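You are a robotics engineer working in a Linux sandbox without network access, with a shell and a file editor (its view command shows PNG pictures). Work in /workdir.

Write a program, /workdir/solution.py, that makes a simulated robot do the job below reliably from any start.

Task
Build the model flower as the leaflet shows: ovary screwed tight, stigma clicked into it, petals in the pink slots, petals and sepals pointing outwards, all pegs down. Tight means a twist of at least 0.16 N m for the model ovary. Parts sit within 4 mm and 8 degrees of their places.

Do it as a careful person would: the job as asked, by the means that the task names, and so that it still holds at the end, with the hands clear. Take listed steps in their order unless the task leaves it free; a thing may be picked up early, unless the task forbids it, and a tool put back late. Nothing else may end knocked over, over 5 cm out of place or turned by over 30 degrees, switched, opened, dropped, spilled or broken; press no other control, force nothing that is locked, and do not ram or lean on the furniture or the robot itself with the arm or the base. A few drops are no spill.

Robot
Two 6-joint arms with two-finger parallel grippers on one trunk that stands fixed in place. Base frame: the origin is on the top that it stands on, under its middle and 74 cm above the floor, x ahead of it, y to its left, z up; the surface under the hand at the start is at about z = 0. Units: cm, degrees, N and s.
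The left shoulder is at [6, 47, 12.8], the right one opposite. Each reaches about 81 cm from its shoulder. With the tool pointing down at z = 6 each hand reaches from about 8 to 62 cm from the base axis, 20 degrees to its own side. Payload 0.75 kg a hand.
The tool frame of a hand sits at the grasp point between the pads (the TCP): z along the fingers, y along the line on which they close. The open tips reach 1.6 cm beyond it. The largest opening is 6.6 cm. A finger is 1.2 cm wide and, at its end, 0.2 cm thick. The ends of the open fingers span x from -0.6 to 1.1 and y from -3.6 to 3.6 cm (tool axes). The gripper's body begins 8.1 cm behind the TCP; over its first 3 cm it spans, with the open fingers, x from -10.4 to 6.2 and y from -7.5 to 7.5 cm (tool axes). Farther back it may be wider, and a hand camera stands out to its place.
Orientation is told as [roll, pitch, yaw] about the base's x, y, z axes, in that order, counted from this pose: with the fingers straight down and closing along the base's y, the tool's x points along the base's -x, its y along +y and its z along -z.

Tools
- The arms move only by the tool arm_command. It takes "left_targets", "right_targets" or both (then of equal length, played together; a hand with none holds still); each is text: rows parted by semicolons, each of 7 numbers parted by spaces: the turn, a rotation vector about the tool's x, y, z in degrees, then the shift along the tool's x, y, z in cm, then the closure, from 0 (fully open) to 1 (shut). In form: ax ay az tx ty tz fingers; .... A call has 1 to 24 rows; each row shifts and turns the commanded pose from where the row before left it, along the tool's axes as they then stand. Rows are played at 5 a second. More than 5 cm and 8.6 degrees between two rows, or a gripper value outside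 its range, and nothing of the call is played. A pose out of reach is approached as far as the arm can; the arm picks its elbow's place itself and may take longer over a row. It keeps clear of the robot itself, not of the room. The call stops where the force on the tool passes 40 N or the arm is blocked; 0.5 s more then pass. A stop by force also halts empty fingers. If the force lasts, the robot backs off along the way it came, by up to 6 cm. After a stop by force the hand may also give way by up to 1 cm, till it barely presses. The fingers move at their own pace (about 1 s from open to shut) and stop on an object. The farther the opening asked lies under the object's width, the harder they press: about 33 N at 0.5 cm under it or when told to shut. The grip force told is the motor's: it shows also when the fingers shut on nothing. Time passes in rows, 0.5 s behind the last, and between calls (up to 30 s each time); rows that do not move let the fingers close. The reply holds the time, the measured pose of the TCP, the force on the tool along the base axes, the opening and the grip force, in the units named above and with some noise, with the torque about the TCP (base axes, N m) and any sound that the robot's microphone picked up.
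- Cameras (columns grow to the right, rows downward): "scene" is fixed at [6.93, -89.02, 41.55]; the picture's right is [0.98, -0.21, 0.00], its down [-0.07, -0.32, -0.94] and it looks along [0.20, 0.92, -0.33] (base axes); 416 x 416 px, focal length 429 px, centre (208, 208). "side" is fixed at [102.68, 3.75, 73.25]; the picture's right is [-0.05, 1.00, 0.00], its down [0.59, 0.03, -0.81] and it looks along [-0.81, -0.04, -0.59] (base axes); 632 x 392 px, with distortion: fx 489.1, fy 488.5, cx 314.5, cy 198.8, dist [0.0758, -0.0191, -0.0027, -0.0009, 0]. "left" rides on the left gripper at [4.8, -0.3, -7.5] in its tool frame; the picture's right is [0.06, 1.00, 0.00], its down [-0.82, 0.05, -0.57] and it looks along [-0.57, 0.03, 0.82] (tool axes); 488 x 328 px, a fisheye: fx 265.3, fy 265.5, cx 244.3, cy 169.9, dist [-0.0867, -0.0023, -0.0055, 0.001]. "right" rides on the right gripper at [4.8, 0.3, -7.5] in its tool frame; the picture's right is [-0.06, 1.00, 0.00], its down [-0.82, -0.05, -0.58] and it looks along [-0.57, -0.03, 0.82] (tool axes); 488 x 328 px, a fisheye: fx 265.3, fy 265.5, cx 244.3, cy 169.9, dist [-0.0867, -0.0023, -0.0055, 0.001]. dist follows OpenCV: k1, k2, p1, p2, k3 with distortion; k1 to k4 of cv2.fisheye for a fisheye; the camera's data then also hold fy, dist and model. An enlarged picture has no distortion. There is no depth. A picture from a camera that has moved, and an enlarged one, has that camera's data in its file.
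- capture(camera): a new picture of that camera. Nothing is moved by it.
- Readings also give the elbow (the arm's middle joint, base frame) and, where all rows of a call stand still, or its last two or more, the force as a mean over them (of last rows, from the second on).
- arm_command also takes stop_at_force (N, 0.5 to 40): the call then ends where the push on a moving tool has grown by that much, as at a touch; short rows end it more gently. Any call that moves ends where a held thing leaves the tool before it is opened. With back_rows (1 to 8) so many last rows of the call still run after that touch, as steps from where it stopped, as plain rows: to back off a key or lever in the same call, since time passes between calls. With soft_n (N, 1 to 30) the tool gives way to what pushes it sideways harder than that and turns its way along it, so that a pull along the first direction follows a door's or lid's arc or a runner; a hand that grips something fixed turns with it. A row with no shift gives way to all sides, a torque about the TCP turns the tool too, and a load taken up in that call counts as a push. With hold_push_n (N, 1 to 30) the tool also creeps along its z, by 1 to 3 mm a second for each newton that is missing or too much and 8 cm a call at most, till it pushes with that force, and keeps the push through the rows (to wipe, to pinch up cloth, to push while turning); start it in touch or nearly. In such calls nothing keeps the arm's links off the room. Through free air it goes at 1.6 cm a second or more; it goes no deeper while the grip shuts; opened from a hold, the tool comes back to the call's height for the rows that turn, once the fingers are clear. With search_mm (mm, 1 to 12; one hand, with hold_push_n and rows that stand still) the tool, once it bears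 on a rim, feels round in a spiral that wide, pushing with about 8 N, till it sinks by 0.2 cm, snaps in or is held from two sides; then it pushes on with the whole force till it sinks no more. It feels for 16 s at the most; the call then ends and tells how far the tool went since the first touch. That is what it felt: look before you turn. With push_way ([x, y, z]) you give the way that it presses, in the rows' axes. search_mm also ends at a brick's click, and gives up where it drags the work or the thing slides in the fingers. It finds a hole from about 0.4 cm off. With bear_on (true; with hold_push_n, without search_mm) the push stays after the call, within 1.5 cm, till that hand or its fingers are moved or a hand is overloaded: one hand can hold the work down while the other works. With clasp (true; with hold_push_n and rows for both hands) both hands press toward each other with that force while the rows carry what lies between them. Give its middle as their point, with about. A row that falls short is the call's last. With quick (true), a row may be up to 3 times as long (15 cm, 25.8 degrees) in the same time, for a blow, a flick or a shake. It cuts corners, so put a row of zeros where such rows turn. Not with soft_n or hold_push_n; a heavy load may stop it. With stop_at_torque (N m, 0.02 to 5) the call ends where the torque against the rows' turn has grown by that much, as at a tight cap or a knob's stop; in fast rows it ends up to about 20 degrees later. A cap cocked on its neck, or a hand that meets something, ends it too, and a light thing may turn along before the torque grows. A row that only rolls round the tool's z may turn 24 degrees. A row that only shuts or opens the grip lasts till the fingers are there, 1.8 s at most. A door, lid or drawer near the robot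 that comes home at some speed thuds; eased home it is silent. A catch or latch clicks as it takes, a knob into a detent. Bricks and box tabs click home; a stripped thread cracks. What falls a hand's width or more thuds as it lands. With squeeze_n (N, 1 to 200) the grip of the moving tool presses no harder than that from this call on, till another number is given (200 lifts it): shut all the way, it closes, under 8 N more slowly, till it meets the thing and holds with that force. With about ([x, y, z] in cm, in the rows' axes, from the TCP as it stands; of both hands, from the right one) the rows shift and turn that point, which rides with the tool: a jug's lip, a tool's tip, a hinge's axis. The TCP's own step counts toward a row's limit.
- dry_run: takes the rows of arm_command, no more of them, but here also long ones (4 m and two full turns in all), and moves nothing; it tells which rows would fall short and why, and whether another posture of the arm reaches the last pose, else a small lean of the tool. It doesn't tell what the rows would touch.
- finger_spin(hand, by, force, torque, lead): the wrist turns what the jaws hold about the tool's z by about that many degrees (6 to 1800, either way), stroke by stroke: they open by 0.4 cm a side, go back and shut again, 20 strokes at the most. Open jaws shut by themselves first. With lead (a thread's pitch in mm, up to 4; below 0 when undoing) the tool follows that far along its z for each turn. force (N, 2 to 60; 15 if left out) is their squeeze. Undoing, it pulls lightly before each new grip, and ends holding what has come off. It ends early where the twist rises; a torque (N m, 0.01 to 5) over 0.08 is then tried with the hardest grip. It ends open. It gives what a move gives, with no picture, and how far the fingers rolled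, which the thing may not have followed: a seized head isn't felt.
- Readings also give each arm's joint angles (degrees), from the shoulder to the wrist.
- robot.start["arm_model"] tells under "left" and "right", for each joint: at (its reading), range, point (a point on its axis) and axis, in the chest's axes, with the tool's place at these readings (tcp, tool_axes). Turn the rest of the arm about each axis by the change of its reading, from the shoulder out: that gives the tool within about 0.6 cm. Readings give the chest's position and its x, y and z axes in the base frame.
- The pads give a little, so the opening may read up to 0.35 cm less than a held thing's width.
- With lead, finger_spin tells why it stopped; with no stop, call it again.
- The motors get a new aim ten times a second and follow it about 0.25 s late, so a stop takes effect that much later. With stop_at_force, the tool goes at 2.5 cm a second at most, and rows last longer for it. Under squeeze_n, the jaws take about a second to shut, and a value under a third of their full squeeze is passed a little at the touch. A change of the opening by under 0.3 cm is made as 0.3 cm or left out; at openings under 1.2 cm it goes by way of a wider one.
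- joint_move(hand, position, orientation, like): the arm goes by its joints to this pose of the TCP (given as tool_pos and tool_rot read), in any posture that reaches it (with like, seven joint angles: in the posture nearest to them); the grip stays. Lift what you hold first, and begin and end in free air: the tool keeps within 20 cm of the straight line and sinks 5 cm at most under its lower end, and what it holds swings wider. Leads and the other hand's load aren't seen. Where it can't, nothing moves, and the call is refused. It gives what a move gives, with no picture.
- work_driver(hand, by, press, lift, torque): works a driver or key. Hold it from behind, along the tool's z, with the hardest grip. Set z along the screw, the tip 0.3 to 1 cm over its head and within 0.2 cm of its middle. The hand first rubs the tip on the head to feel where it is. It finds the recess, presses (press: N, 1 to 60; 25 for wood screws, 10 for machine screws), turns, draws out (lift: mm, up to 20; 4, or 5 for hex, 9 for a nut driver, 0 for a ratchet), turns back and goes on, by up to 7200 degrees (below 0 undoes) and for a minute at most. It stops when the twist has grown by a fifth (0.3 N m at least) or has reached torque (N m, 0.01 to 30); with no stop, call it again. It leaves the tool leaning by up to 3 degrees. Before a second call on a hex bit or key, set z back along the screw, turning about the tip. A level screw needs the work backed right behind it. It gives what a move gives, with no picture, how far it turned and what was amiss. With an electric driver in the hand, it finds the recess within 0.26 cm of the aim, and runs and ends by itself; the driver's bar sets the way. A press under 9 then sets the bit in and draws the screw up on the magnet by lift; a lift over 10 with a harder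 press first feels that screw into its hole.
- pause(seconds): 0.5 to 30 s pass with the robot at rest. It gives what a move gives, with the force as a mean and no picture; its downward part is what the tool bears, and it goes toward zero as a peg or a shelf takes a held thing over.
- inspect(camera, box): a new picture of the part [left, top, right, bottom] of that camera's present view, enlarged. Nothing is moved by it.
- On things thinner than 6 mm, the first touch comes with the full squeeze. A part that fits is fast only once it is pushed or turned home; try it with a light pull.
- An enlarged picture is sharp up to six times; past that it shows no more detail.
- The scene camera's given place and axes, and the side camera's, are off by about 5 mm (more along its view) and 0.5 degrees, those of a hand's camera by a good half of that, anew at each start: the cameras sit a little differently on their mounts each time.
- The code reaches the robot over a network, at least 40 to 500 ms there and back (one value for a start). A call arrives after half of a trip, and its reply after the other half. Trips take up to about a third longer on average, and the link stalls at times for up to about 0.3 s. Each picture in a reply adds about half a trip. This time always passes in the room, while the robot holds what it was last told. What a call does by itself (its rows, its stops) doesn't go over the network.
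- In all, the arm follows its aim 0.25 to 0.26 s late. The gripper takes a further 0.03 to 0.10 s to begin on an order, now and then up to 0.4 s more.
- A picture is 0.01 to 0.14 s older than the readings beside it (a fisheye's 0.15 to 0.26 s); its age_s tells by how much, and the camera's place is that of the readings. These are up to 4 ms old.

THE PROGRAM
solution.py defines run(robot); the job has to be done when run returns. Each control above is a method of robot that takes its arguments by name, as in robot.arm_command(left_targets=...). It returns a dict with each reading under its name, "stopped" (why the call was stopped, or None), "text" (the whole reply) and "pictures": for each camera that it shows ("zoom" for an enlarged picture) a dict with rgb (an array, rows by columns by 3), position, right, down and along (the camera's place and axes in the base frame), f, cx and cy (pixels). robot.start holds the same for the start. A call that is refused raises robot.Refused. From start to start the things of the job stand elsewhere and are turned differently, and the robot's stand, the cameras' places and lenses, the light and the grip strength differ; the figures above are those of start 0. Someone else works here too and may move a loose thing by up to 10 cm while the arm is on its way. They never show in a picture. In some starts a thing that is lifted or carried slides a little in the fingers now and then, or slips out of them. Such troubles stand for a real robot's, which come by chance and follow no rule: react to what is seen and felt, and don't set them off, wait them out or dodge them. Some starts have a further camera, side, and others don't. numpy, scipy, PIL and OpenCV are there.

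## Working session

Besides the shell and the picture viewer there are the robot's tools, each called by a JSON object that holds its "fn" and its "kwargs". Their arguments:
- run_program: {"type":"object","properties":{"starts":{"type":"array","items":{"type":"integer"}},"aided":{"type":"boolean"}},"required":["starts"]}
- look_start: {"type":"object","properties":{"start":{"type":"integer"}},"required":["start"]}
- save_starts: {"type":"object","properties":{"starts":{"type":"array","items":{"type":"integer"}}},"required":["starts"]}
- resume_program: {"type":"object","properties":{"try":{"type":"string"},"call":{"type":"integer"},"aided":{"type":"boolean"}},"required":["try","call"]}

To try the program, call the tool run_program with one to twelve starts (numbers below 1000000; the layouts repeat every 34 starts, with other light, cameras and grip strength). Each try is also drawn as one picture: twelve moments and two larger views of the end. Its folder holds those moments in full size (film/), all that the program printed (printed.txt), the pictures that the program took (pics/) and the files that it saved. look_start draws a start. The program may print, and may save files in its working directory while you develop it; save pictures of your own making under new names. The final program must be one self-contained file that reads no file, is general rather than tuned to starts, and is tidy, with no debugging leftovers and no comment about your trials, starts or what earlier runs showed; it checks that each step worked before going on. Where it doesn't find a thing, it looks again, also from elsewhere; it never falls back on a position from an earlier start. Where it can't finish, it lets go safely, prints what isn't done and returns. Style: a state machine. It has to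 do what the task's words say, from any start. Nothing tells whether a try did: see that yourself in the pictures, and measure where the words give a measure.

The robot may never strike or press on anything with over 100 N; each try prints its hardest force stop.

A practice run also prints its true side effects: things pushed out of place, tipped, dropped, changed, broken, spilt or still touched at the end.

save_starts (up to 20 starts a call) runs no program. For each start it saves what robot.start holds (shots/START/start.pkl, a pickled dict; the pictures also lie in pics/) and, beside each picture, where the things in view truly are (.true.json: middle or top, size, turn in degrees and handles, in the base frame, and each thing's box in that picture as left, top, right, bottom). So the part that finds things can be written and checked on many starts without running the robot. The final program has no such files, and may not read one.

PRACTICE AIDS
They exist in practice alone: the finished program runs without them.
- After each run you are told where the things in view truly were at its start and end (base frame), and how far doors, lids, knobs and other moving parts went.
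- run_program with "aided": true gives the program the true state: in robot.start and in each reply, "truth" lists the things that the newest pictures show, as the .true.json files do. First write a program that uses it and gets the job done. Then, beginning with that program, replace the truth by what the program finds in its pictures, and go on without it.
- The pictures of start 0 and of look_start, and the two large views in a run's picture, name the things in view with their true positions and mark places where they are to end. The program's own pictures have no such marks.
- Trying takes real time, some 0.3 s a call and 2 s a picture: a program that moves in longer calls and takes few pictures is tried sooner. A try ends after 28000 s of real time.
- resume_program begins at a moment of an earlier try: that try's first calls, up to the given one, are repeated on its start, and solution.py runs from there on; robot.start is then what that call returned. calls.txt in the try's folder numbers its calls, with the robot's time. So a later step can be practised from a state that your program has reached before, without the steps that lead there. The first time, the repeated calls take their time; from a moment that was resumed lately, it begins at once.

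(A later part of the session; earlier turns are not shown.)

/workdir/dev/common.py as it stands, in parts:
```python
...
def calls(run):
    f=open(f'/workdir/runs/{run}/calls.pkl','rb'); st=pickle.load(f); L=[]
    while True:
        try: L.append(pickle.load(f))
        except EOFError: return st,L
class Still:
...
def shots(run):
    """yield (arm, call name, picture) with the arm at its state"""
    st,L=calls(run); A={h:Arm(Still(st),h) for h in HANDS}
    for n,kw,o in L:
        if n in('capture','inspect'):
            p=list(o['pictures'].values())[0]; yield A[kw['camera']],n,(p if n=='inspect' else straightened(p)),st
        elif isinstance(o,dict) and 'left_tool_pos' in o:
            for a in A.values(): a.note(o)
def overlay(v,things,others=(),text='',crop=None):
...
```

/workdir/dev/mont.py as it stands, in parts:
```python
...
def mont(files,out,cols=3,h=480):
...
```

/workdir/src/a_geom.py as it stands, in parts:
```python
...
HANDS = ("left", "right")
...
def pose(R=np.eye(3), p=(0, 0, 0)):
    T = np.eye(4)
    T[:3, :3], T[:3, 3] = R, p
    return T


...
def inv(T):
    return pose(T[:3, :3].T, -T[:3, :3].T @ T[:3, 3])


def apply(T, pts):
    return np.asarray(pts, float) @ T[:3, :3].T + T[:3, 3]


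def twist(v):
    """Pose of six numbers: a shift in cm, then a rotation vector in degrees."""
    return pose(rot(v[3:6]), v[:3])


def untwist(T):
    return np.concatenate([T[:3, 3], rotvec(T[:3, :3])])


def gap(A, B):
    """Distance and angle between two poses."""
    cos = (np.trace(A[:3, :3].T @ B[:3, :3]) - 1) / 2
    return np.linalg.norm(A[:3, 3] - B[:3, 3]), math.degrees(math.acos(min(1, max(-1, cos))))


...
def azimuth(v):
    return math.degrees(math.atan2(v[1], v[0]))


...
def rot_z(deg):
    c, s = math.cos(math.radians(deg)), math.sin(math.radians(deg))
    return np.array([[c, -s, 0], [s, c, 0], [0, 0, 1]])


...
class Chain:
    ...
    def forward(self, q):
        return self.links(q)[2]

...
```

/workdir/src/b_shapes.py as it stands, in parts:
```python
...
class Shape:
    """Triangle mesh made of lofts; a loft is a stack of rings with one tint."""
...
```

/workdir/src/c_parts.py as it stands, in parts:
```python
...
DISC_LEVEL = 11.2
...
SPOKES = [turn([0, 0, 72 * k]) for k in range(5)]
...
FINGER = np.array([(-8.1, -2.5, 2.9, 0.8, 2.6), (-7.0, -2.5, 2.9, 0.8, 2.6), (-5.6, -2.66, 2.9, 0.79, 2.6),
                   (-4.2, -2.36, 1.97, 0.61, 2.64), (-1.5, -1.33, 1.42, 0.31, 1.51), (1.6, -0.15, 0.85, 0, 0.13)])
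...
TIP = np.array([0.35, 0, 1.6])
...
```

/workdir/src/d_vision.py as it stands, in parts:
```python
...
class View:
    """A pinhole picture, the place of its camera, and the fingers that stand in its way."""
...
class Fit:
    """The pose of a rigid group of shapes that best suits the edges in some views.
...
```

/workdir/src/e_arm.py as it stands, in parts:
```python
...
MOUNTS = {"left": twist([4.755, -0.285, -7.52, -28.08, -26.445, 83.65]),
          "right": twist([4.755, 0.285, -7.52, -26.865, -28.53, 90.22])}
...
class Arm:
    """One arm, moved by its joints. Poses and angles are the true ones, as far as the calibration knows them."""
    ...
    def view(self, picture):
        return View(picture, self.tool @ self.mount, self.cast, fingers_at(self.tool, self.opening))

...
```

```bash
cd /workdir; cat src/e_arm.py; cat dev/e6.py dev/common.py dev/t10.py dev/build.sh dev/hook.py
```

```text
# ---------------------------------------------------------------- the arms

MOUNTS = {"left": twist([4.755, -0.285, -7.52, -28.08, -26.445, 83.65]),
          "right": twist([4.755, 0.285, -7.52, -26.865, -28.53, 90.22])}


class Stopped(Exception):
    """A move ended before its last row."""


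class Arm:
    """One arm, moved by its joints. Poses and angles are the true ones, as far as the calibration knows them."""

    JITTER = np.array([0.09, 0.2, 0.28, 0.13, 0.25, 0.12])

    def __init__(self, robot, hand):
        self.robot, self.hand = robot, hand
        self.side = 1 if hand == "left" else -1
        self.chain = Chain(hand, robot.start)
        self.lens, self.mount, self.cast = robot.start["pictures"][hand], MOUNTS[hand], np.zeros(2)
        self.offsets = np.zeros(6)
        self.lags = {way: np.zeros(6) for way in (-1, 0, 1)}
        self.closure, self.sure = 0.0, False
        self.note(robot.start)
        self.aim = self.read
        self.cast = self.view(straightened(self.lens)).mat_cast()

    # What the arm reads

    def note(self, reply):
        turned = Rotation.from_euler("xyz", reply[self.hand + "_tool_rot"], degrees=True).as_matrix()
        self.read = self.chain.inverse(pose(turned @ FINGERS_DOWN, reply[self.hand + "_tool_pos"]))
        angles = np.delete(reply[self.hand + "_joint angles"], 2)
        if self.read is None or np.abs(self.read - angles).max() > 2:
            self.read = angles
        self.opening, self.reply = reply[self.hand + "_gripper_width"], reply

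    @property
    def joints(self):
        return self.read + self.offsets

    @property
    def tool(self):
        return self.chain.forward(self.joints)

    def solve(self, T):
        """Joint angles for this pose of the tool, or None where they would be near a limit or a dead point."""
        q = self.chain.inverse(T)
        if q is None:
            return None
        read, (low, high) = q - self.offsets, self.chain.limits.T
        easy = 26 < q[2] < 155 and read[2] > 22 and abs(q[3]) < 115 and min(q[4], read[4]) > 14
        return q if easy and (read > low + 3).all() and (read < high - 3).all() else None

    # Pictures

    def view(self, picture):
        return View(picture, self.tool @ self.mount, self.cast, fingers_at(self.tool, self.opening))

    def look(self):
        return self.view(straightened(self.robot.capture(camera=self.hand)["pictures"][self.hand]))

    def zoom(self, points, pad=1.0):
        """An enlarged view that holds these points and a pad of some centimetres round them."""
        local = apply(inv(self.tool @ self.mount), points)
        local[:, 2] = np.maximum(local[:, 2], 1.0)
        px = cv2.fisheye.projectPoints(local[:, None], np.zeros(3), np.zeros(3), lens_matrix(self.lens),
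                                       np.array(self.lens["dist"]))[0][:, 0]
        pad = pad * self.lens["f"] / np.linalg.norm(local, axis=1).min()
        rows, columns = self.lens["rgb"].shape[:2]
        frame_low, frame_high = np.array([(columns - rows) / 2 - 20, 0]), np.array([(columns + rows) / 2 + 20, rows])
        low = np.clip(px.min(0) - pad, frame_low, frame_high - 80)
        high = np.clip(px.max(0) + pad, low + 80, frame_high)
        box = [int(v) for v in (*low, *high)]
        return self.view(self.robot.inspect(camera=self.hand, box=box)["pictures"]["zoom"])

    # Moves

    def aim_for(self, q, ways):
        """The aim at which joints that move in these ways (-1, 0, 1) come to rest at q, against weight and friction."""
        elbow, wrist, _ = self.chain.links(q)
        sag = 0.02 * sum(np.linalg.norm((p - self.chain.shoulder)[:2]) for p in (elbow, wrist))
        friction = np.array([0.28, 0.3 + 0.35 * sag, 0.45, 0.15, 0.15, 0.25])
        learnt = np.array([self.lags[way][k] for k, way in enumerate(ways)])
        return q - self.offsets - np.array([0, sag, 0.5, 0, 0, 0]) + ways * friction - learnt

    def learn(self, q, ways):
        for k, (way, miss) in enumerate(zip(ways, np.clip(self.joints - q, -0.8, 0.8))):
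            if way:
                self.lags[way][k] += 0.35 * miss
                self.lags[-way][k] += 0.1 * miss
        self.lags[0] = (self.lags[1] + self.lags[-1]) / 2

    def play(self, aims, **options):
        """Sends joint aims as rows."""
        rows = []
        for aim in aims:
            move = untwist(inv(self.chain.forward(self.aim)) @ self.chain.forward(aim))
            rows.append(" ".join(f"{v:.5f}" for v in (*move[3:], *move[:3], self.closure)))
            self.aim = aim
        for k in range(0, len(rows), 24):
            self.note(self.robot.arm_command(**{self.hand + "_targets": ";".join(rows[k:k + 24])}, **options))
            if self.reply["stopped"]:
                self.lose_aim()
                raise Stopped(self.reply["stopped"])

    def lose_aim(self):
        self.aim, self.sure = self.aim_for(self.joints, np.zeros(6, int)), False

    def regain_aim(self):
        """Makes the commanded pose known again; the hand must be in free air."""
        if not self.sure:
            self.lose_aim()
            T = self.chain.forward(self.aim)
            angles = Rotation.from_matrix(T[:3, :3] @ FINGERS_DOWN).as_euler("xyz", degrees=True)
            self.note(self.robot.joint_move(hand=self.hand, position=T[:3, 3].tolist(), orientation=angles.tolist(),
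                                            like=np.insert(self.aim, 2, 0).tolist()))
            self.sure = True

    def follow(self, path, pace=9.0, free=True, settle=2):
        """Goes through these joint angles at up to pace cm a row, starting and ending gently."""
        corners = [self.joints, *path]
        fine = np.vstack([np.linspace(a, b, 12, endpoint=False) for a, b in zip(corners, corners[1:])] + [path[-1]])
        poses = [self.chain.forward(q) for q in fine]
        moves = np.array([gap(a, b) for a, b in zip(poses, poses[1:])]) / [1, 2]
        effort = np.cumsum([0, *np.maximum(moves.max(1), np.abs(np.diff(fine, axis=0)).max(1) / 2.2) / pace + 1e-6])
        for count in itertools.count(1):
            steps = np.minimum(1, np.minimum(np.arange(count) + 1, count - np.arange(count) - 0.4) / 2.2)
            if steps.sum() >= effort[-1]:
                break
        marks = np.cumsum(steps) * effort[-1] / steps.sum()
        ways, last, aims = np.zeros(6, int), self.joints, []
        for q in np.column_stack([np.interp(marks, effort, column) for column in fine.T]):
            moved = np.abs(q - last) > 0.12
            ways, last = np.where(moved, np.sign(q - last), ways).astype(int), np.where(moved, q, last)
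            aims.append(self.aim_for(q, ways))
        self.play(aims + aims[-1:] * settle, **(dict(quick=True) if pace > 3.5 else {}))
        if free:
            self.learn(path[-1], ways)

    def line(self, T, pace=3.0, free=True):
        """Moves the tool straight to this pose."""
        path = [self.chain.inverse(blend(self.tool, T, t)) for t in np.linspace(0, 1, 5)[1:]]
        if any(q is None for q in path):
            raise Stopped("out of reach")
        self.follow(path, pace, free)

    def trim(self, T, point, bounds, tries=6):
        """Nudges the fewest joints until a point of the tool is where it would be at T.

        bounds holds the errors that may remain: sideways and upward in cm, and in degrees.
        """
        weights = 1 / np.repeat(bounds, (2, 1, 3))
        for attempt in range(tries + 1):
            q = self.joints
            error = self.miss(q, T, point) * weights
            if max(np.linalg.norm(error[:2]), abs(error[2]), np.linalg.norm(error[3:])) < 1:
                return True
            if attempt == tries:
                return False
            J = np.column_stack([error - self.miss(q + 0.01 * e, T, point) * weights for e in np.eye(6)]) / 0.01
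            options = []
            for chosen in list(itertools.product((0, 1), repeat=6))[1:]:
                A = J * chosen
                change = np.linalg.lstsq(A, error, rcond=1e-6)[0] * chosen
                options.append((((error - A @ change) ** 2).sum() + ((A * self.JITTER) ** 2).sum(), change))
            change = min(options, key=lambda option: option[0])[1]
            ways = np.sign(change).astype(int)
            aim = self.aim_for(q + change, ways)
            count = int(np.abs(change).max() / 2) + 1
            self.play([self.aim + (aim - self.aim) * (k + 1) / count for k in range(count)])
            self.learn(q + change, ways)

    def miss(self, q, T, point):
        here = self.chain.forward(q)
        return np.concatenate([apply(T, point) - apply(here, point), rotvec(T[:3, :3] @ here[:3, :3].T)])

    def grip(self, opening, **options):
        self.closure = float(np.clip(1 - opening / 6.6, 0, 1))
        self.play([self.aim], **options)
SURVEY=[(14,22,26,0,15),(14,22,26,40,15),(34,40,26,80,15),(29,46,22,120,15),(39,10,26,180,15)]
STAND=Looks([MARKS,DISC],["green","yellow","pink"],[EZ],range(0,72,6),0.5,True)
def sv(arm,x,y,z,yaw,tilt): return arm.chain.inverse(pose(rot_z(-arm.side*yaw)@rot_y(tilt)@FINGERS_DOWN,[x,arm.side*y,z]))
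def viewpoint(arm,P,lean,swing,spin,dist=25):
    eye=apply(arm.mount,dist*unit([0,-0.3,1]))
    for more in (0,8,16,24,32):
        R=rot_z(azimuth(P-arm.chain.shoulder))@rot([swing*arm.side,0,0])@rot_y(-lean-more)@rot_z(spin*arm.side)@FINGERS_DOWN
        q=arm.solve(pose(R,P-R@eye))
        if q is not None: return q
VS=[(0,0,0),(10,22,-70),(35,-10,-135),(20,-22,-30),(5,-20,70),(30,20,135)]
def run(robot):
    robot=Rec(robot); arms=[Arm(robot,h) for h in HANDS]; L=[]
    park={a.hand:a.chain.inverse(pose(FINGERS_DOWN,[26,a.side*42,27])) for a in arms}
    for a in arms: a.regain_aim()
    arms[0].follow([park['left']])
    S=None
    space=grid(np.arange(12,52,1.),np.arange(-20,20,1.),[DISC_LEVEL])
    for arm in arms[::-1]:
        if S is None:
            arm.follow([viewpoint(arm,np.array([30,0,11.]),5,0,0,28)]); v=arm.look()
            f=next(Search(STAND,[v],[]).finds(space,STAND.usual),None); S=f.pose
        for vs in VS:
            q=viewpoint(arm,S[:3,3],*vs)
            if q is None: print('none'); continue
            arm.follow([q]); r=arm.read.copy(); v=arm.zoom(apply(S,DISC.vertices),2.5)
            t=_time.time(); f=next(Search(STAND,[v],[]).finds(space,STAND.usual),None)
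            L.append(np.abs(arm.read-r).max()); f or print('NOT FOUND')
        for s in SURVEY:
            q=sv(arm,*s); arm.follow([q]); r=arm.read.copy(); arm.look(); L.append(np.abs(arm.read-r).max())
        arm.follow([park[arm.hand]])
    print(robot.t,np.mean(L),np.max(L))
import sys,os,pickle,glob,json,time
sys.path.insert(0,'/workdir/dev')
from mont import mont
for _f in sorted(glob.glob('/workdir/src/*.py')): exec(compile(open(_f).read(),_f,'exec'))
np.set_printoptions(precision=3,suppress=True,linewidth=170)
DOWN=np.diag([-1.,1,-1])
def campose(p): 
    U,_,V=np.linalg.svd(np.column_stack([p['right'],p['down'],p['along']])); return pose(U@V,p['position'])
def toolcam(st,h):
    m=st['arm_model'][h]; U,_,V=np.linalg.svd(np.array(m['tool_axes']).T)
    return inv(pose(U@V,np.array(m['tcp'])+st['chest position']))@campose(st['pictures'][h])
def save(name,rgb): cv2.imwrite('/workdir/view/'+name+'.png',np.ascontiguousarray(rgb[...,::-1]))
def calls(run):
    f=open(f'/workdir/runs/{run}/calls.pkl','rb'); st=pickle.load(f); L=[]
    while True:
        try: L.append(pickle.load(f))
        except EOFError: return st,L
class Still:
    def __init__(s,st): s.start=st
def shots(run):
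    """yield (arm, call name, picture) with the arm at its state"""
    st,L=calls(run); A={h:Arm(Still(st),h) for h in HANDS}
    for n,kw,o in L:
        if n in('capture','inspect'):
            p=list(o['pictures'].values())[0]; yield A[kw['camera']],n,(p if n=='inspect' else straightened(p)),st
        elif isinstance(o,dict) and 'left_tool_pos' in o:
            for a in A.values(): a.note(o)
def overlay(v,things,others=(),text='',crop=None):
    im=np.clip(v.image,0,255).astype(np.uint8)[...,::-1].copy(); hid=v.triangles([*others,*v.blockers]); P=[]
    for S,T in things:
        o=Outline(v,S,T,hid,240,True)
        if len(o.spots)<3: continue
        d,c=find_edges(v,o.spots,o.normals,o.tints,2,o.outer); P.append(o.spots)
        for s,cc,dd,ou in zip(o.spots,c,d,o.outer):
            cv2.circle(im,tuple(np.round(s*4).astype(int).tolist()),3,((255,255,255) if cc>.08 else (0,0,255)) if ou else (255,200,0),-1,cv2.LINE_AA,2)
    if crop and P:
        P=np.vstack(P); m=(P.min(0)+P.max(0))/2; r=int((P.max(0)-P.min(0)).max()/2*crop+8); im=cv2.getRectSubPix(im,(2*r,2*r),tuple(m.tolist())); im=cv2.resize(im,(320,320),interpolation=cv2.INTER_CUBIC)
    cv2.putText(im,text,(4,16),0,.5,(0,255,255)); return im
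from common import *
D=pickle.load(open('dev/sight.pkl','rb'))
def go(name,base,flex,mt,ms,verbose=False):
    out=[]
    for run,S in D.items():
        if len(S)<8: continue
        st,_=calls(run) if run not in ST else (ST[run],0); ST[run]=st
        t=[t for t in st['truth'] if 'stand' in t['name']][0]; ch={h:Chain(h,st) for h in HANDS}
        S0=S[0][3]; yaw0=azimuth(S0[:3,0])
        def tool(h,q,y):
            e,w,T=ch[h].links(q); sh=ch[h].shoulder; r=lambda p:np.linalg.norm((p-sh)[:2])
            dq=y[:6]+np.array([0,y[15]*(r(e)+r(w))/70,y[16]*(r(w)-r(e))/30,0,0,0])
            return shift(y[12:15])@ch[h].forward(q+dq)
        def res(x):
            P=pose(rot_z(yaw0+x[0]),[S0[0,3]+x[1],S0[1,3]+x[2],DISC_LEVEL]); r=[]
            for h,y in (('left',x[3:20]),('right',x[20:])):
                r+=[*(y[:6]/3),*(y[6:9]/mt),*(y[9:12]/ms),*(y[12:15]/base),*(y[15:]/flex)]
                for hh,q,T,_ in S:
                    if hh==h:
                        G=inv(P)@tool(h,q,y)@MOUNTS[h]@twist(y[6:12])@T; G=G@turn([0,0,-72*round(azimuth(G[:3,0])/72)]); d=untwist(G); r+=[*(d[:3]/.05),*(d[3:]/.2)]
            return np.array(r)
        s=least_squares(res,np.zeros(37)); x=s.x
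        e=[S0[0,3]+x[1]-t['centre'][0],S0[1,3]+x[2]-t['centre'][1],wrap(yaw0+x[0]-t['yaw']-126,72),2*s.cost]; out.append(e)
        if verbose: print(run,np.array(e),'\n  L',x[3:20],'\n  R',x[20:])
    print(name,'mean',np.mean(out,0),'sd',np.std(out,0))
ST={}
np.set_printoptions(precision=2)
go('offsets only',1e-3,1e-3,1e-3,1e-3)
go('mount',1e-3,1e-3,.25,.3,True)
go('mount+base',.3,1e-3,.25,.3)
go('mount+flex',1e-3,1,.25,.3)
go('all',.3,1,.25,.3)
#!/bin/bash
# build.sh            -> final program;  build.sh dev/x.py -> with hook and snippet
cd /workdir
if [ -n "$1" ]; then cat src/*.py dev/hook.py "$@" > solution.py; else cat src/*.py > solution.py; fi
python3 -c "import ast;ast.parse(open('solution.py').read())" && wc -l solution.py


# ---- development hook (not part of the final program)
import pickle as _pickle, time as _time
class Rec:
    def __init__(s, robot):
        s._r = robot; s.start = robot.start; s.Refused = robot.Refused; s.calls = []; s.truth = robot.start.get('truth')
        s._f = open('calls.pkl', 'wb'); _pickle.dump(robot.start, s._f); s.t = 0; s.n = 0
    def __getattr__(s, name):
        def call(**kw):
            s.n += 1
            try: o = getattr(s._r, name)(**kw)
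            except s.Refused as e:
                _pickle.dump((name, kw, str(e)), s._f); s._f.flush(); raise
            _pickle.dump((name, kw, o), s._f); s._f.flush(); s.t = o.get('t', s.t); s.truth = o.get('truth', s.truth)
            return o
        return call
np.set_printoptions(precision=2, suppress=True, linewidth=170)
```

View /workdir/start0/pics/000_side.png

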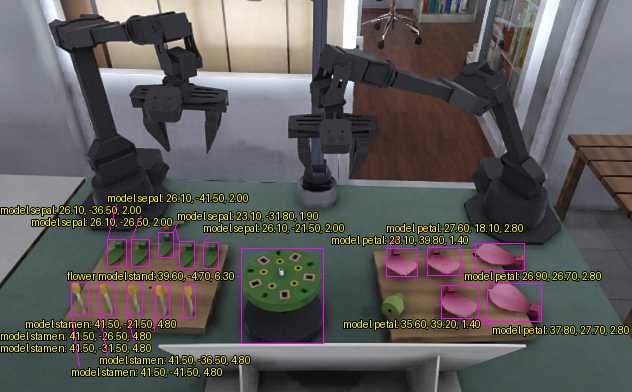

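View /workdir/start0/pics/000_scene.png

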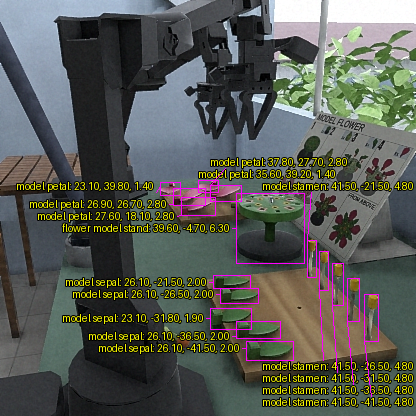

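```bash
cd /workdir; cat dev/t6.py dev/mont.py; head -c 3500 dev/summ.txt; ls view | head -100; ls runs
```

```text
from common import *
STAND=Looks([MARKS,DISC],["green","yellow","pink"],[EZ],range(0,72,6),0.5,True)
space=grid(np.arange(12,52,1.),np.arange(-20,20,1.),[DISC_LEVEL]); D={}
for run in sorted(glob.glob('runs/012_*')):
    run=run[5:]; C={h:[] for h in HANDS}; Q=[]; D[run]=[]
    for k,(a,n,p,st) in enumerate(shots(run)):
        v=a.view(p)
        if n=='capture': C[a.hand].append(v.mat_cast()-a.cast)
        if n=='inspect' or k==0:
            f=next(Search(STAND,[v],[]).finds(space,STAND.usual),None); Q.append(f.quality if f else 0)
            if f and n=='inspect':
                f=Fit([MARKS,DISC],f.pose,[v],.1,(3,3,3,30,30,30)); D[run].append((a.hand,a.read,inv(v.place)@f.pose,f.pose))
        C[a.hand+'0']=a.cast
    print(run,np.round(Q,2),[ (C[h+'0'].round(2),np.abs(C[h]).max().round(2)) for h in HANDS if C[h]])
pickle.dump(D,open('dev/sight.pkl','wb'))
import sys,cv2,numpy as np
def mont(files,out,cols=3,h=480):
    ims=[]
    for f in files:
        im=cv2.imread(f) if isinstance(f,str) else f
        s=h/im.shape[0]
        im=cv2.resize(im,None,fx=s,fy=s,interpolation=cv2.INTER_CUBIC if s>1 else cv2.INTER_AREA)
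        if isinstance(f,str): cv2.putText(im,'/'.join(f.split('/')[-3:]).replace('/pics','')[-28:],(4,14),0,0.45,(0,255,255),1)
        ims.append(im)
    w=max(i.shape[1] for i in ims)
    rows=(len(ims)+cols-1)//cols
    M=np.zeros((rows*h,cols*w,3),np.uint8)
    for k,i in enumerate(ims):
        M[k//cols*h:k//cols*h+i.shape[0],k%cols*w:k%cols*w+i.shape[1]]=i[:h]
    cv2.imwrite(out,M)
if __name__=='__main__':
    mont(sys.argv[4:],sys.argv[1],int(sys.argv[2]),int(sys.argv[3]))
== 0 ['scene', 'right', 'left', 'side'] [28.56, 4.12, 26.37] [28.04, -21.61, 30.76]
    flower model stand [39.6, -4.7, 6.3] [15.0, 15.0, 12.5] -78.0 0 [0.0, 12.5] 
    model petal [23.1, 39.8, 1.4] [6.2, 9.3, 5.1] 166.0 18 [-2.4, 5.3] 
    model petal [26.9, 26.7, 2.8] [6.2, 9.3, 5.1] -85.0 4 [0.0, 5.7] 
    model petal [27.6, 18.1, 2.8] [6.2, 9.3, 5.1] -85.0 4 [0.0, 5.7] 
    model petal [35.6, 39.2, 1.4] [6.2, 9.3, 5.1] 146.0 19 [-2.8, 5.6] 
    model petal [37.8, 27.7, 2.8] [6.2, 9.3, 5.1] -85.0 4 [0.0, 5.7] 
    model sepal [23.1, -31.8, 1.9] [3.0, 6.7, 3.4] -87.0 7 [-0.1, 3.8] 
    model sepal [26.1, -41.5, 2.0] [3.0, 6.7, 3.4] -90.0 3 [0.1, 3.9] 
    model sepal [26.1, -36.5, 2.0] [3.0, 6.7, 3.4] -90.0 3 [0.1, 3.9] 
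    model sepal [26.1, -26.5, 2.0] [3.0, 6.7, 3.4] -90.0 3 [0.1, 3.9] 
    model sepal [26.1, -21.5, 2.0] [3.0, 6.7, 3.4] -90.0 3 [0.1, 3.9] 
    model stamen [41.5, -41.5, 4.8] [1.3, 1.3, 8.8] -90.0 0 [0.5, 9.2] 
    model stamen [41.5, -36.5, 4.8] [1.3, 1.3, 8.8] -90.0 0 [0.5, 9.2] 
    model stamen [41.5, -31.5, 4.8] [1.3, 1.3, 8.8] -90.0 0 [0.5, 9.2] 
    model stamen [41.5, -26.5, 4.8] [1.3, 1.3, 8.8] -90.0 0 [0.5, 9.2] 
    model stamen [41.5, -21.5, 4.8] [1.3, 1.3, 8.8] -90.0 0 [0.5, 9.2] 
== 1 ['scene', 'right', 'left', 'side'] [28.22, 6.46, 28.72] [32.32, -13.96, 26.49]
    flower model stand [34.4, 0.9, 6.3] [15.0, 15.0, 12.5] -15.0 0 [0.0, 12.5] 
    model petal [26.2, 39.5, 1.4] [6.2, 9.3, 5.1] -174.0 19 [-2.8, 5.6] 
    model petal [26.9, 20.9, 2.8] [6.2, 9.3, 5.1] -91.0 4 [0.0, 5.7] 
    model petal [27.1, 29.5, 2.8] [6.2, 9.3, 5.1] -91.0 4 [0.0, 5.7] 
    model petal [38.1, 29.2, 2.8] [6.2, 9.3, 5.1] -91.0 4 [0.0, 5.7] 
    model petal [38.4, 37.8, 2.8] [6.2, 9.3, 5.1] -91.0 4 [0.0, 5.7] 
    model sepal [8.2, -30.2, 0.9] [3.0, 6.7, 3.4] 92.0 20 [-1.8, 3.6] 
    model sepal [15.9, -36.9, 0.9] [3.0, 6.7, 3.4] 102.0 20 [-1.8, 3.6] 
    model sepal [22.0, -44.8, 1.9] [3.0, 6.7, 3.4] -136.0 11 [-0.3, 4.1] 
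    model sepal [30.8, -19.5, 2.0] [3.0, 6.7, 3.4] -179.0 7 [-0.1, 4.1] 
    model sepal [42.2, -47.6, 1.5] [3.0, 6.7, 3.4] -5.0 90 [-0.8, 3.8] 
    model stamen [41.5, -41.5, 4.8] [1.3, 1.3, 8.8] -90.0 0 [0.5, 9.2] 
    model stamen [41.5, -36.5, 4.8] [1.3, 1.3, 8.8] -90.0 0 [0.5, 9.2] 
    model stamen [41.5, -31.5, 4.8] [1.3, 1.3, 8.8] -90.0 0 [0.5, 9.2] 
    model stamen [41.5, -26.5, 4.8] [1.3, 1.3, 8.8] -90.0 0 [0.5, 9.2] 
    model stamen [41.5, -21.5, 4.8] [1.3, 1.3, 8.8] -90.0 0 [0.5, 9.2] 
== 2 ['scene', 'right', 'left', 'side'] [31.9, 15.27, 26.52] [30.49, -17.8, 26.6]
    flower model stand [28.3, 1.1, 6.3] [15.0, 15.0, 12.5] -132.0 0 [0.0, 12.5] 
    model petal [27.5, 19.9, 2.8] [6.2, 9.3, 5.1] -90.0 4 [0.0, 5.7] 
    model petal [27.5, 28.5, 2.8] [6.2, 9.3, 5.1] -90.0 4 [0.0, 5.7] 
    model petal [27.5, 37.1, 2.8] [6.2, 9.3, 5.1] -90.0 3 [0.0, 5.7] 
    model petal [38.5, 28.5, 2.8] [6.2, 9.3, 5.1] -90.0 4 [0.0, 5.7] 
    model petal [38.5, 37.1, 2.8] [6.2, 9.3, 5.1] -90.0 4 [0.0, 5.7] 
    model sepal [18.0, -28.6, 0.9] [3.0, 6.7, 3.4] 179.0 20 [-1.8, 3.6] 
    model sepal [26.8, -33.6, 2.0] [3.0, 6.7, 3.4] -92.0 3 [0.1, 3.9] 
    model sepal [27.2, -23.6, 2.0] [3.0, 6.7, 3.4] -92.0 3 [0.1, 3.9] 
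    model sepal [27.3, -18.6, 2.0] [3.0, 6.7, 3.4] -92.0 3 [0.1, 3.9] 
    model sepal [45.7, -41.2, 1.5] [3.0, 6.7, 3.4] 88.0 90 [-0.8, 3.8] 
    model stamen [42.0, -39.2, 4.8] [1.3, 1.3, 8.8] -92.0 0 [0.5, 9.2] 
    model stamen [42.2, -34.2, 4.8] [1.3, 1.3, 8.8] -92.0 0 [0.5, 9.2] 
    model a.png
b.png
c.png
fi.png
gr.png
pet.png
s0.png
s1.png
s2.png
s3.png
sep.png
sti.png
002_start1
004_start0
005_start1
006_start10
006_start2
007_start2
008_start5
009_start5
009_start7
010_start5
010_start7
011_start2
011_start6
012_start0
012_start1
012_start10
012_start16
012_start19
012_start21
012_start24
012_start28
012_start3
012_start33
```

```bash
cd /workdir; cat >> src/e_arm.py <<'EOF'


def calibrate(arms, sightings):
    """Sets the arms' joint offsets and camera mounts from sightings of the disc.

    A sighting holds an arm, its readings, and the disc's pose in its camera's axes.
    Gives the disc's pose and the misfit of the sightings, which is about 1 if they agree.
    """
    spreads = np.array([1.2, 0.5, 0.5, 3.5, 3.5, 3.5, 0.25, 0.25, 0.25, 0.3, 0.3, 0.3])
    arm, read, seen = sightings[0]
    first = arm.chain.forward(read + arm.offsets) @ arm.mount @ seen

    def disc(x):
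        return pose(rot_z(azimuth(first[:3, 0]) + x[2]), [first[0, 3] + x[0], first[1, 3] + x[1], DISC_LEVEL])

    def residuals(x):
        errors = dict(zip(arms, x[3:].reshape(-1, 12)))
        found = [error / spreads for error in errors.values()]
        for arm, read, seen in sightings:
            T = arm.chain.forward(read + errors[arm][:6]) @ MOUNTS[arm.hand] @ twist(errors[arm][6:]) @ seen
            found.append(untwist(inv(disc(x)) @ nearest_spoke(T, disc(x))) / np.repeat((0.05, 0.2), 3))
        return np.concatenate(found)

    result = least_squares(residuals, np.zeros(3 + 12 * len(arms)))
    for arm, error in zip(arms, result.x[3:].reshape(-1, 12)):
        arm.offsets, arm.mount = error[:6], MOUNTS[arm.hand] @ twist(error[6:])
    return disc(result.x), math.sqrt(2 * result.cost / (6 * len(sightings)))


def nearest_spoke(T, like):
    """The disc looks the same every fifth of a turn; this is the one of its poses that is nearest to another."""
    return min((T @ spoke for spoke in SPOKES), key=lambda option: gap(option, like)[1])
EOF
cat > dev/t11.py <<'EOF'
from common import *
D=pickle.load(open('dev/sight.pkl','rb')); out={}
for run,S in D.items():
    st,_=calls(run); A={h:Arm(Still(st),h) for h in HANDS}
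    t0=time.time(); P,mis=calibrate(list(A.values()),[(A[h],q,T) for h,q,T,_ in S]); t=[t for t in st['truth'] if 'stand' in t['name']][0]
    print(run,len(S),round(mis,2),P[:2,3]-t['centre'][:2],round(time.time()-t0,1),*[ (a.offsets.round(1),(a.mount-MOUNTS[a.hand])[:3,3].round(2)) for a in A.values()])
    out[run]=(P,{h:(a.offsets,a.mount) for h,a in A.items()})
pickle.dump(out,open('dev/cal.pkl','wb'))
EOF
python3 dev/t11.py | sed 's/array//g'
cat >> dev/common.py <<'EOF'
def survey(run):
    """calibrated wide views of a 012 run: dict hand->views, stand, start"""
    P,C=pickle.load(open('/workdir/dev/cal.pkl','rb'))[run]; V={h:[] for h in HANDS}
    for k,(a,n,p,st) in enumerate(shots(run)):
        a.offsets,a.mount=C[a.hand]
        if n=='capture' and k: V[a.hand].append(a.view(p))
    return V,P,st
EOF
cat > dev/t12.py <<'EOF'
from common import *
V,P,st=survey(sys.argv[1])
mont([np.clip(v.image,0,255).astype(np.uint8)[...,::-1] for h in HANDS for v in V[h]],'view/a.png',3,330)
EOF
python3 dev/t12.py 012_start1
```

```text
012_start0 12 0.97 [ 0.402 -0.271] 0.3 (([ 0. , -0. , -0. ,  0.4, -1.5,  3.1]), ([-0.22,  0.02,  0.56])) (([-0. ,  0.1, -0. , -1.8,  0.1, -1.9]), ([-0.14,  0.07,  0.35]))
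012_start1 12 0.98 [ 0.191 -0.29 ] 0.3 (([-0.2, -0.1,  0. ,  1.2, -1.1,  1.8]), ([ 0.67, -0.21, -0.  ])) (([ 0.6, -0. ,  0.1, -3.2,  0.2,  0.3]), ([-0.13, -0.05,  0.55]))
012_start10 12 1.0 [ 0.386 -0.267] 0.3 (([ 0.3, -0.1, -0. ,  0.4, -2.1,  0.9]), ([-0.08, -0.1 ,  0.35])) (([-0.6,  0.1,  0. , -0.8,  0.8, -1.1]), ([-0.12, -0.29,  0.23]))
012_start16 12 1.29 [0.304 0.147] 0.3 (([-0.7, -0.3,  0.3,  0.4,  0. ,  1.2]), ([0.43, 0.51, 0.2 ])) (([-1.2, -0.3,  0.1,  3.3, -0.6,  0.5]), ([ 0.2 , -0.27,  0.1 ]))Traceback (most recent call last):
  File "/workdir/dev/t11.py", line 5, in <module>
    t0=time.time(); P,mis=calibrate(list(A.values()),[(A[h],q,T) for h,q,T,_ in S]); t=[t for t in st['truth'] if 'stand' in t['name']][0]
                          ~~~~~~~~~^^^^^^^^^^^^^^^^^^^^^^^^^^^^^^^^^^^^^^^^^^^^^^^^
  File "/workdir/src/e_arm.py", line 192, in calibrate
    arm, read, seen = sightings[0]
                      ~~~~~~~~~^^^
IndexError: list index out of range
Traceback (most recent call last):
  File "/workdir/dev/t12.py", line 2, in <module>
    V,P,st=survey(sys.argv[1])
           ~~~~~~^^^^^^^^^^^^^
  File "/workdir/dev/common.py", line 41, in survey
    P,C=pickle.load(open('/workdir/dev/cal.pkl','rb'))[run]; V={h:[] for h in HANDS}
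                    ~~~~^^^^^^^^^^^^^^^^^^^^^^^^^^^^^
FileNotFoundError: [Errno 2] No such file or directory: '/workdir/dev/cal.pkl'
```

View /workdir/view/a.png

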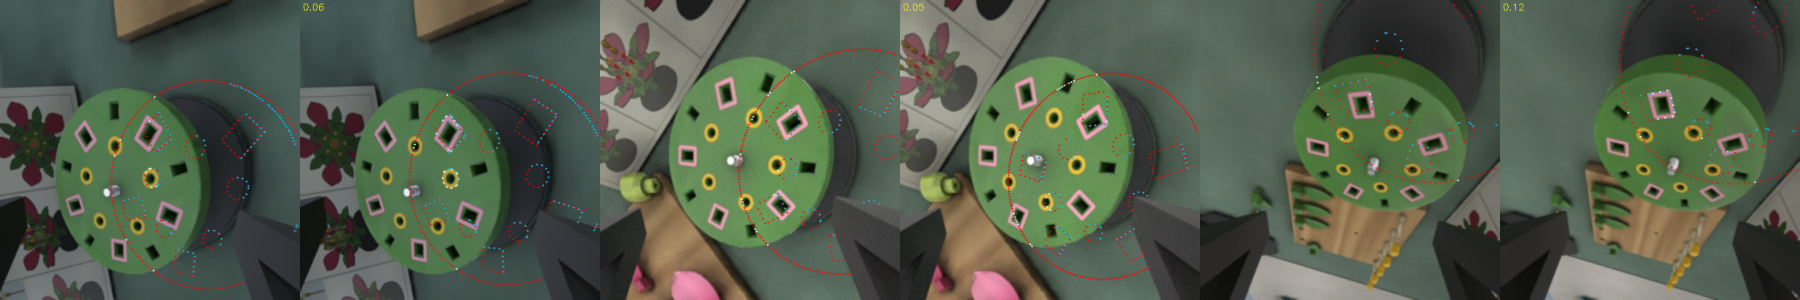

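```bash
cd /workdir; cat runs/012_start19/printed.txt | tail -5; sed -i 's/^    st,_=calls(run); A=/    if len(S)<8: continue\n    st,_=calls(run); A=/' dev/t11.py; python3 dev/t11.py | sed 's/array//g' | tail -5; python3 dev/t12.py 012_start1
```

```text
  File "solution.py", line 856, in run
    f=next(Search(STAND,[v],[]).finds(space,STAND.usual),None); S=f.pose
                                                                  ^^^^^^
AttributeError: 'NoneType' object has no attribute 'pose'
012_start21 12 1.18 [ 0.327 -0.026] 0.3 (([ 0.3, -0. ,  0.3, -0.9, -1.3,  0.8]), ([-0.28,  0.12,  0.35])) (([-0.9,  0.1, -0.1,  1. ,  0.7,  3.5]), ([-0.47, -0.03,  0.62]))
012_start24 12 1.16 [ 0.124 -0.135] 0.4 (([ 1.9,  0.5, -0.4, -4.3, -0.9, -0.4]), ([ 0.19, -0.03, -0.26])) (([-0.1,  0.3, -0.2, -2. ,  1.5,  0.3]), ([-0.06, -0.19,  0.91]))
012_start28 12 1.07 [0.098 0.512] 0.3 (([ 0. ,  0.5, -0.1, -2.9,  1.9,  2.6]), ([0.08, 0.15, 0.38])) (([-0.9, -0.3, -0. ,  3.8, -1. ,  2.9]), ([-0.15, -0.29,  0.52]))
012_start3 12 1.12 [1.185 0.385] 0.3 (([-0.5, -0.1,  0.2, -1.1, -1.9, -1.1]), ([-0.1 , -0.22, -0.01])) (([-0.9, -0.3, -0.2,  3.5, -4. ,  1.3]), ([-0.06, -0.17,  0.2 ]))
012_start33 11 1.15 [ 1.009 -0.513] 0.3 (([-2.8, -0.6,  0.2,  6.9, -2.1, -0.5]), ([ 0.28, -0.11, -0.23])) (([ 0.7, -0. ,  0.1, -4. , -2. ,  0.8]), ([ 0.15, -0.07, -0.19]))
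```

View /workdir/view/a.png

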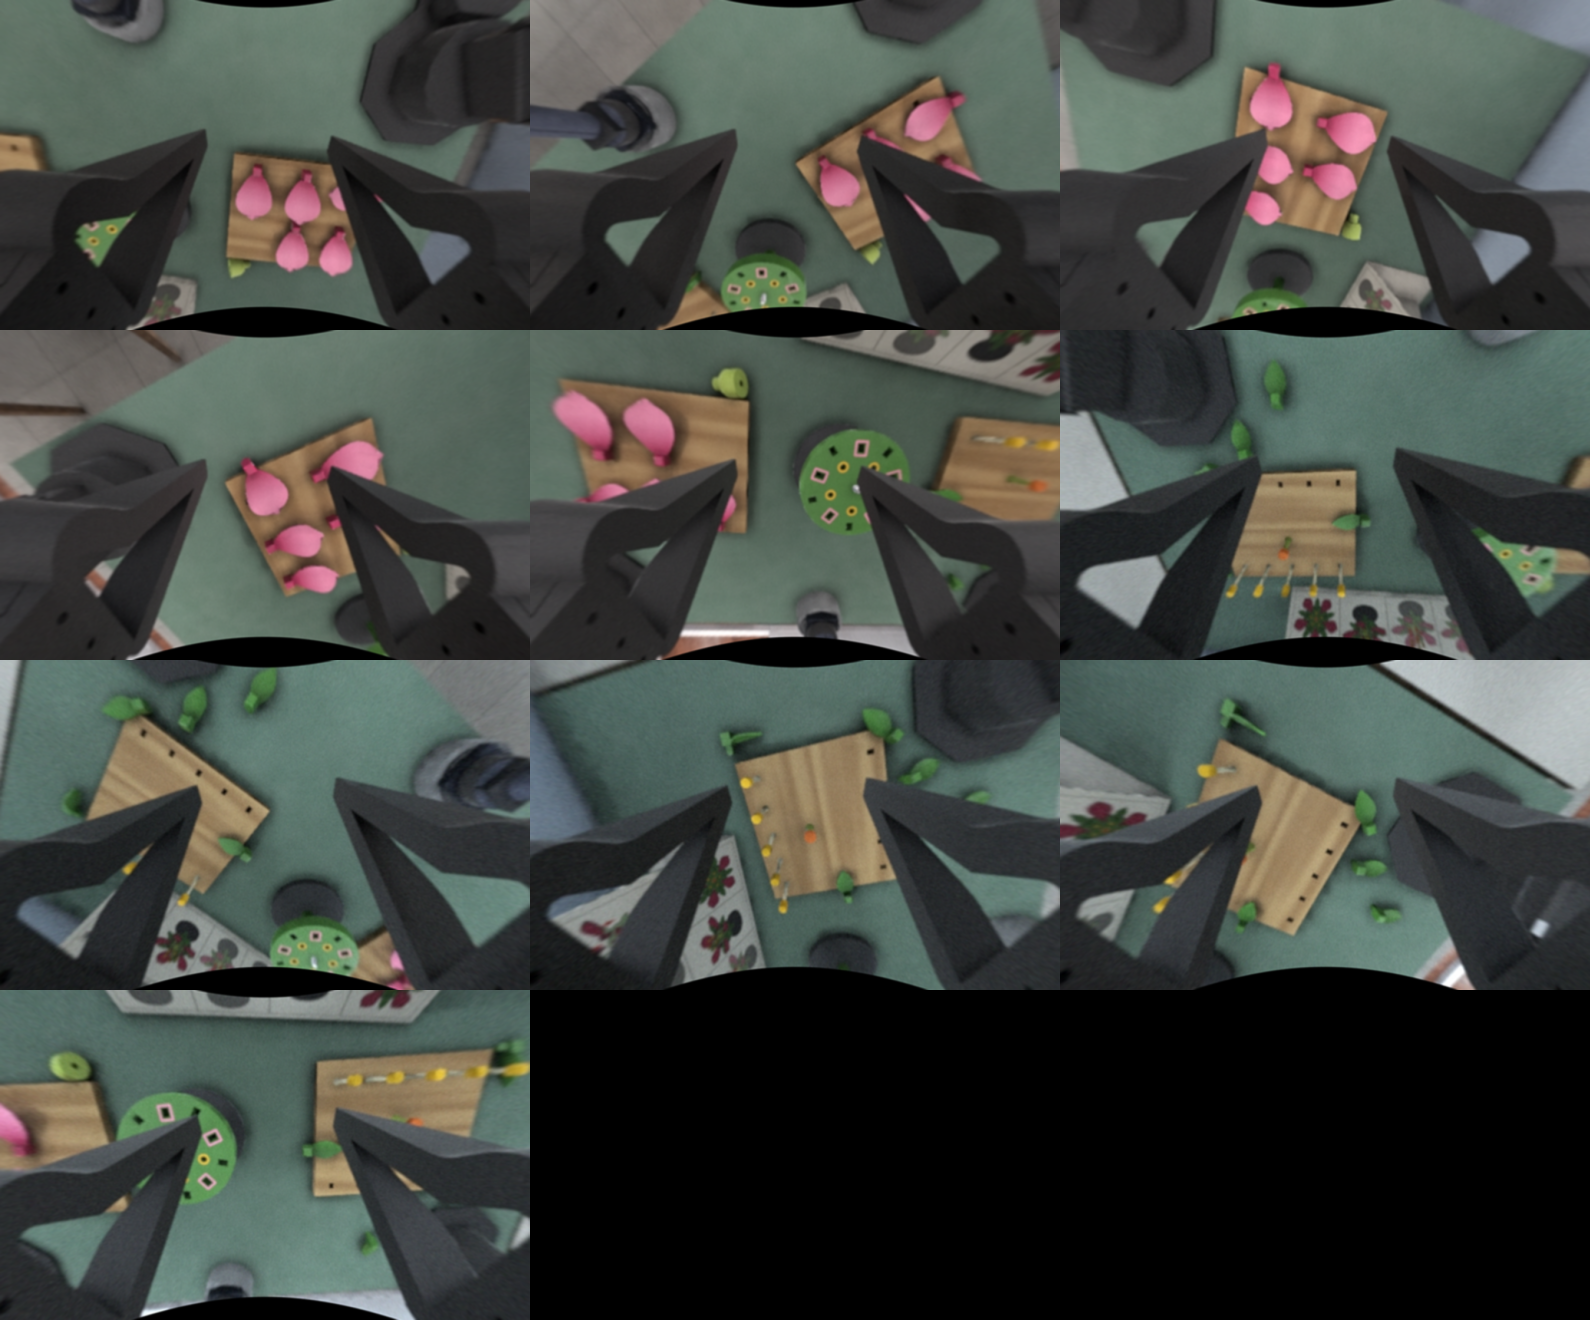

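```bash
cd /workdir; cat > dev/t13.py <<'EOF'
from common import *
CAL=pickle.load(open('dev/cal.pkl','rb')); ims=[]; R={h:[] for h in HANDS}
for run in CAL:
    V={h:[] for h in HANDS}; op={}
    for k,(a,n,p,st) in enumerate(shots(run)):
        if n=='capture': V[a.hand].append(View(p,MOUNTS[a.hand],a.cast)); op[a.hand]=a.opening
    for h in HANDS:
        both=Shape([([[(x1,s*(yi+3.3),z),(x0,s*(yi+3.3),z),(x0,s*(yo+3.3),z),(x1,s*(yo+3.3),z)] for z,x0,x1,yi,yo in FINGER[1:]],'dark') for s in (1,-1)])
        f=Fit([both],np.eye(4),V[h],.5,(.3,.3,.3,.3,.3,.3))
        m=inv(f.pose)@MOUNTS[h]; c=CAL[run][1][h][1]
        tip=apply(inv(V[h][0].place)@f.pose,TIP); tipc=apply(inv(c),TIP); 
        print(run,h,op[h],round(f.quality,2),untwist(f.pose).round(2),'tip fit-cal (cam axes)',(tip-tipc).round(2),'fit-nom',(tip-apply(inv(MOUNTS[h]),TIP)).round(2)); R[h].append([*(tip-tipc),*(tip-apply(inv(MOUNTS[h]),TIP))])
        if len(ims)<4: ims.append(overlay(V[h][1],[(both,f.pose)]))
for h in HANDS: print(h,np.mean(R[h],0),np.std(R[h],0))
mont(ims,'view/a.png',2,450)
EOF
python3 dev/t13.py
```

```text
012_start0 left 6.6 0.89 [ 0.19 -0.01 -0.13  0.05 -0.32  0.37] tip fit-cal (cam axes) [-0.02 -0.21  0.38] fit-nom [-0.   -0.07 -0.21]
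012_start0 right 6.6 0.86 [ 0.09 -0.08  0.06 -0.07 -0.3  -0.13] tip fit-cal (cam axes) [ 0.01 -0.17  0.37] fit-nom [-0.09 -0.1   0.  ]
012_start1 left 6.61 0.75 [-0.69  0.22  0.44  0.34 -0.18  0.04] tip fit-cal (cam axes) [ 0.02 -0.18  0.38] fit-nom [0.17 0.32 0.77]
012_start1 right 6.61 0.86 [ 0.14  0.07 -0.15 -0.24  0.09  0.13] tip fit-cal (cam axes) [ 0.01 -0.16  0.34] fit-nom [ 0.07 -0.03 -0.2 ]
012_start10 left 6.6 0.91 [ 0.1   0.13  0.09 -0.   -0.14  0.24] tip fit-cal (cam axes) [-0.01 -0.21  0.36] fit-nom [ 0.13 -0.12  0.02]
012_start10 right 6.6 0.79 [ 0.08  0.26  0.14  0.05 -0.47 -0.24] tip fit-cal (cam axes) [-0.02 -0.18  0.33] fit-nom [ 0.25 -0.15  0.07]
012_start16 left 6.59 0.8 [-0.45 -0.53  0.15  0.19 -0.22  0.14] tip fit-cal (cam axes) [ 0.02 -0.19  0.31] fit-nom [-0.56  0.26  0.37]
012_start16 right 6.59 0.82 [-0.19  0.21  0.27  0.05 -0.18 -0.16] tip fit-cal (cam axes) [-0.05 -0.18  0.3 ] fit-nom [ 0.22 -0.01  0.33]
012_start21 left 6.59 0.86 [ 0.25 -0.13 -0.04  0.11 -0.3   0.15] tip fit-cal (cam axes) [-0.   -0.16  0.27] fit-nom [-0.11 -0.18 -0.18]
012_start21 right 6.59 0.83 [ 0.45  0.03 -0.27 -0.25 -0.26  0.05] tip fit-cal (cam axes) [-0.02 -0.18  0.31] fit-nom [ 0.01 -0.21 -0.47]
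012_start24 left 6.61 0.72 [-0.25  0.02  0.8  -0.06 -0.11  0.14] tip fit-cal (cam axes) [-0.04 -0.23  0.48] fit-nom [ 0.01 -0.25  0.8 ]
012_start24 right 6.61 0.86 [ 0.04  0.21 -0.48 -0.11 -0.25 -0.  ] tip fit-cal (cam axes) [ 0.02 -0.2   0.38] fit-nom [ 0.21  0.24 -0.42]
012_start28 left 6.61 0.88 [-0.06 -0.13  0.02 -0.08  0.01  0.27] tip fit-cal (cam axes) [-0.   -0.17  0.32] fit-nom [-0.13  0.03  0.04]
012_start28 right 6.61 0.88 [ 0.16  0.29 -0.14 -0.22  0.05  0.03] tip fit-cal (cam axes) [-0.   -0.17  0.32] fit-nom [ 0.28 -0.07 -0.22]
012_start3 left 6.6 0.79 [ 0.14  0.23  0.32  0.22 -0.21  0.07] tip fit-cal (cam axes) [ 0.01 -0.16  0.25] fit-nom [ 0.24 -0.28  0.2 ]
012_start3 right 6.6 0.83 [ 0.08  0.12  0.17 -0.31 -0.08  0.08] tip fit-cal (cam axes) [-0.05 -0.17  0.3 ] fit-nom [ 0.12 -0.16  0.09]
012_start33 left 6.6 0.68 [-0.36  0.15  0.72  0.   -0.34  0.  ] tip fit-cal (cam axes) [ 0.01 -0.24  0.45] fit-nom [ 0.13 -0.1   0.81]
012_start33 right 6.6 0.69 [-0.15  0.04  0.64 -0.06  0.03  0.06] tip fit-cal (cam axes) [-0.03 -0.2   0.39] fit-nom [ 0.05 -0.25  0.61]
left [-0.001 -0.194  0.355 -0.013 -0.044  0.292] [0.018 0.028 0.073 0.225 0.201 0.39 ]
right [-0.016 -0.179  0.336  0.126 -0.083 -0.023] [0.023 0.014 0.031 0.116 0.137 0.329]
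```

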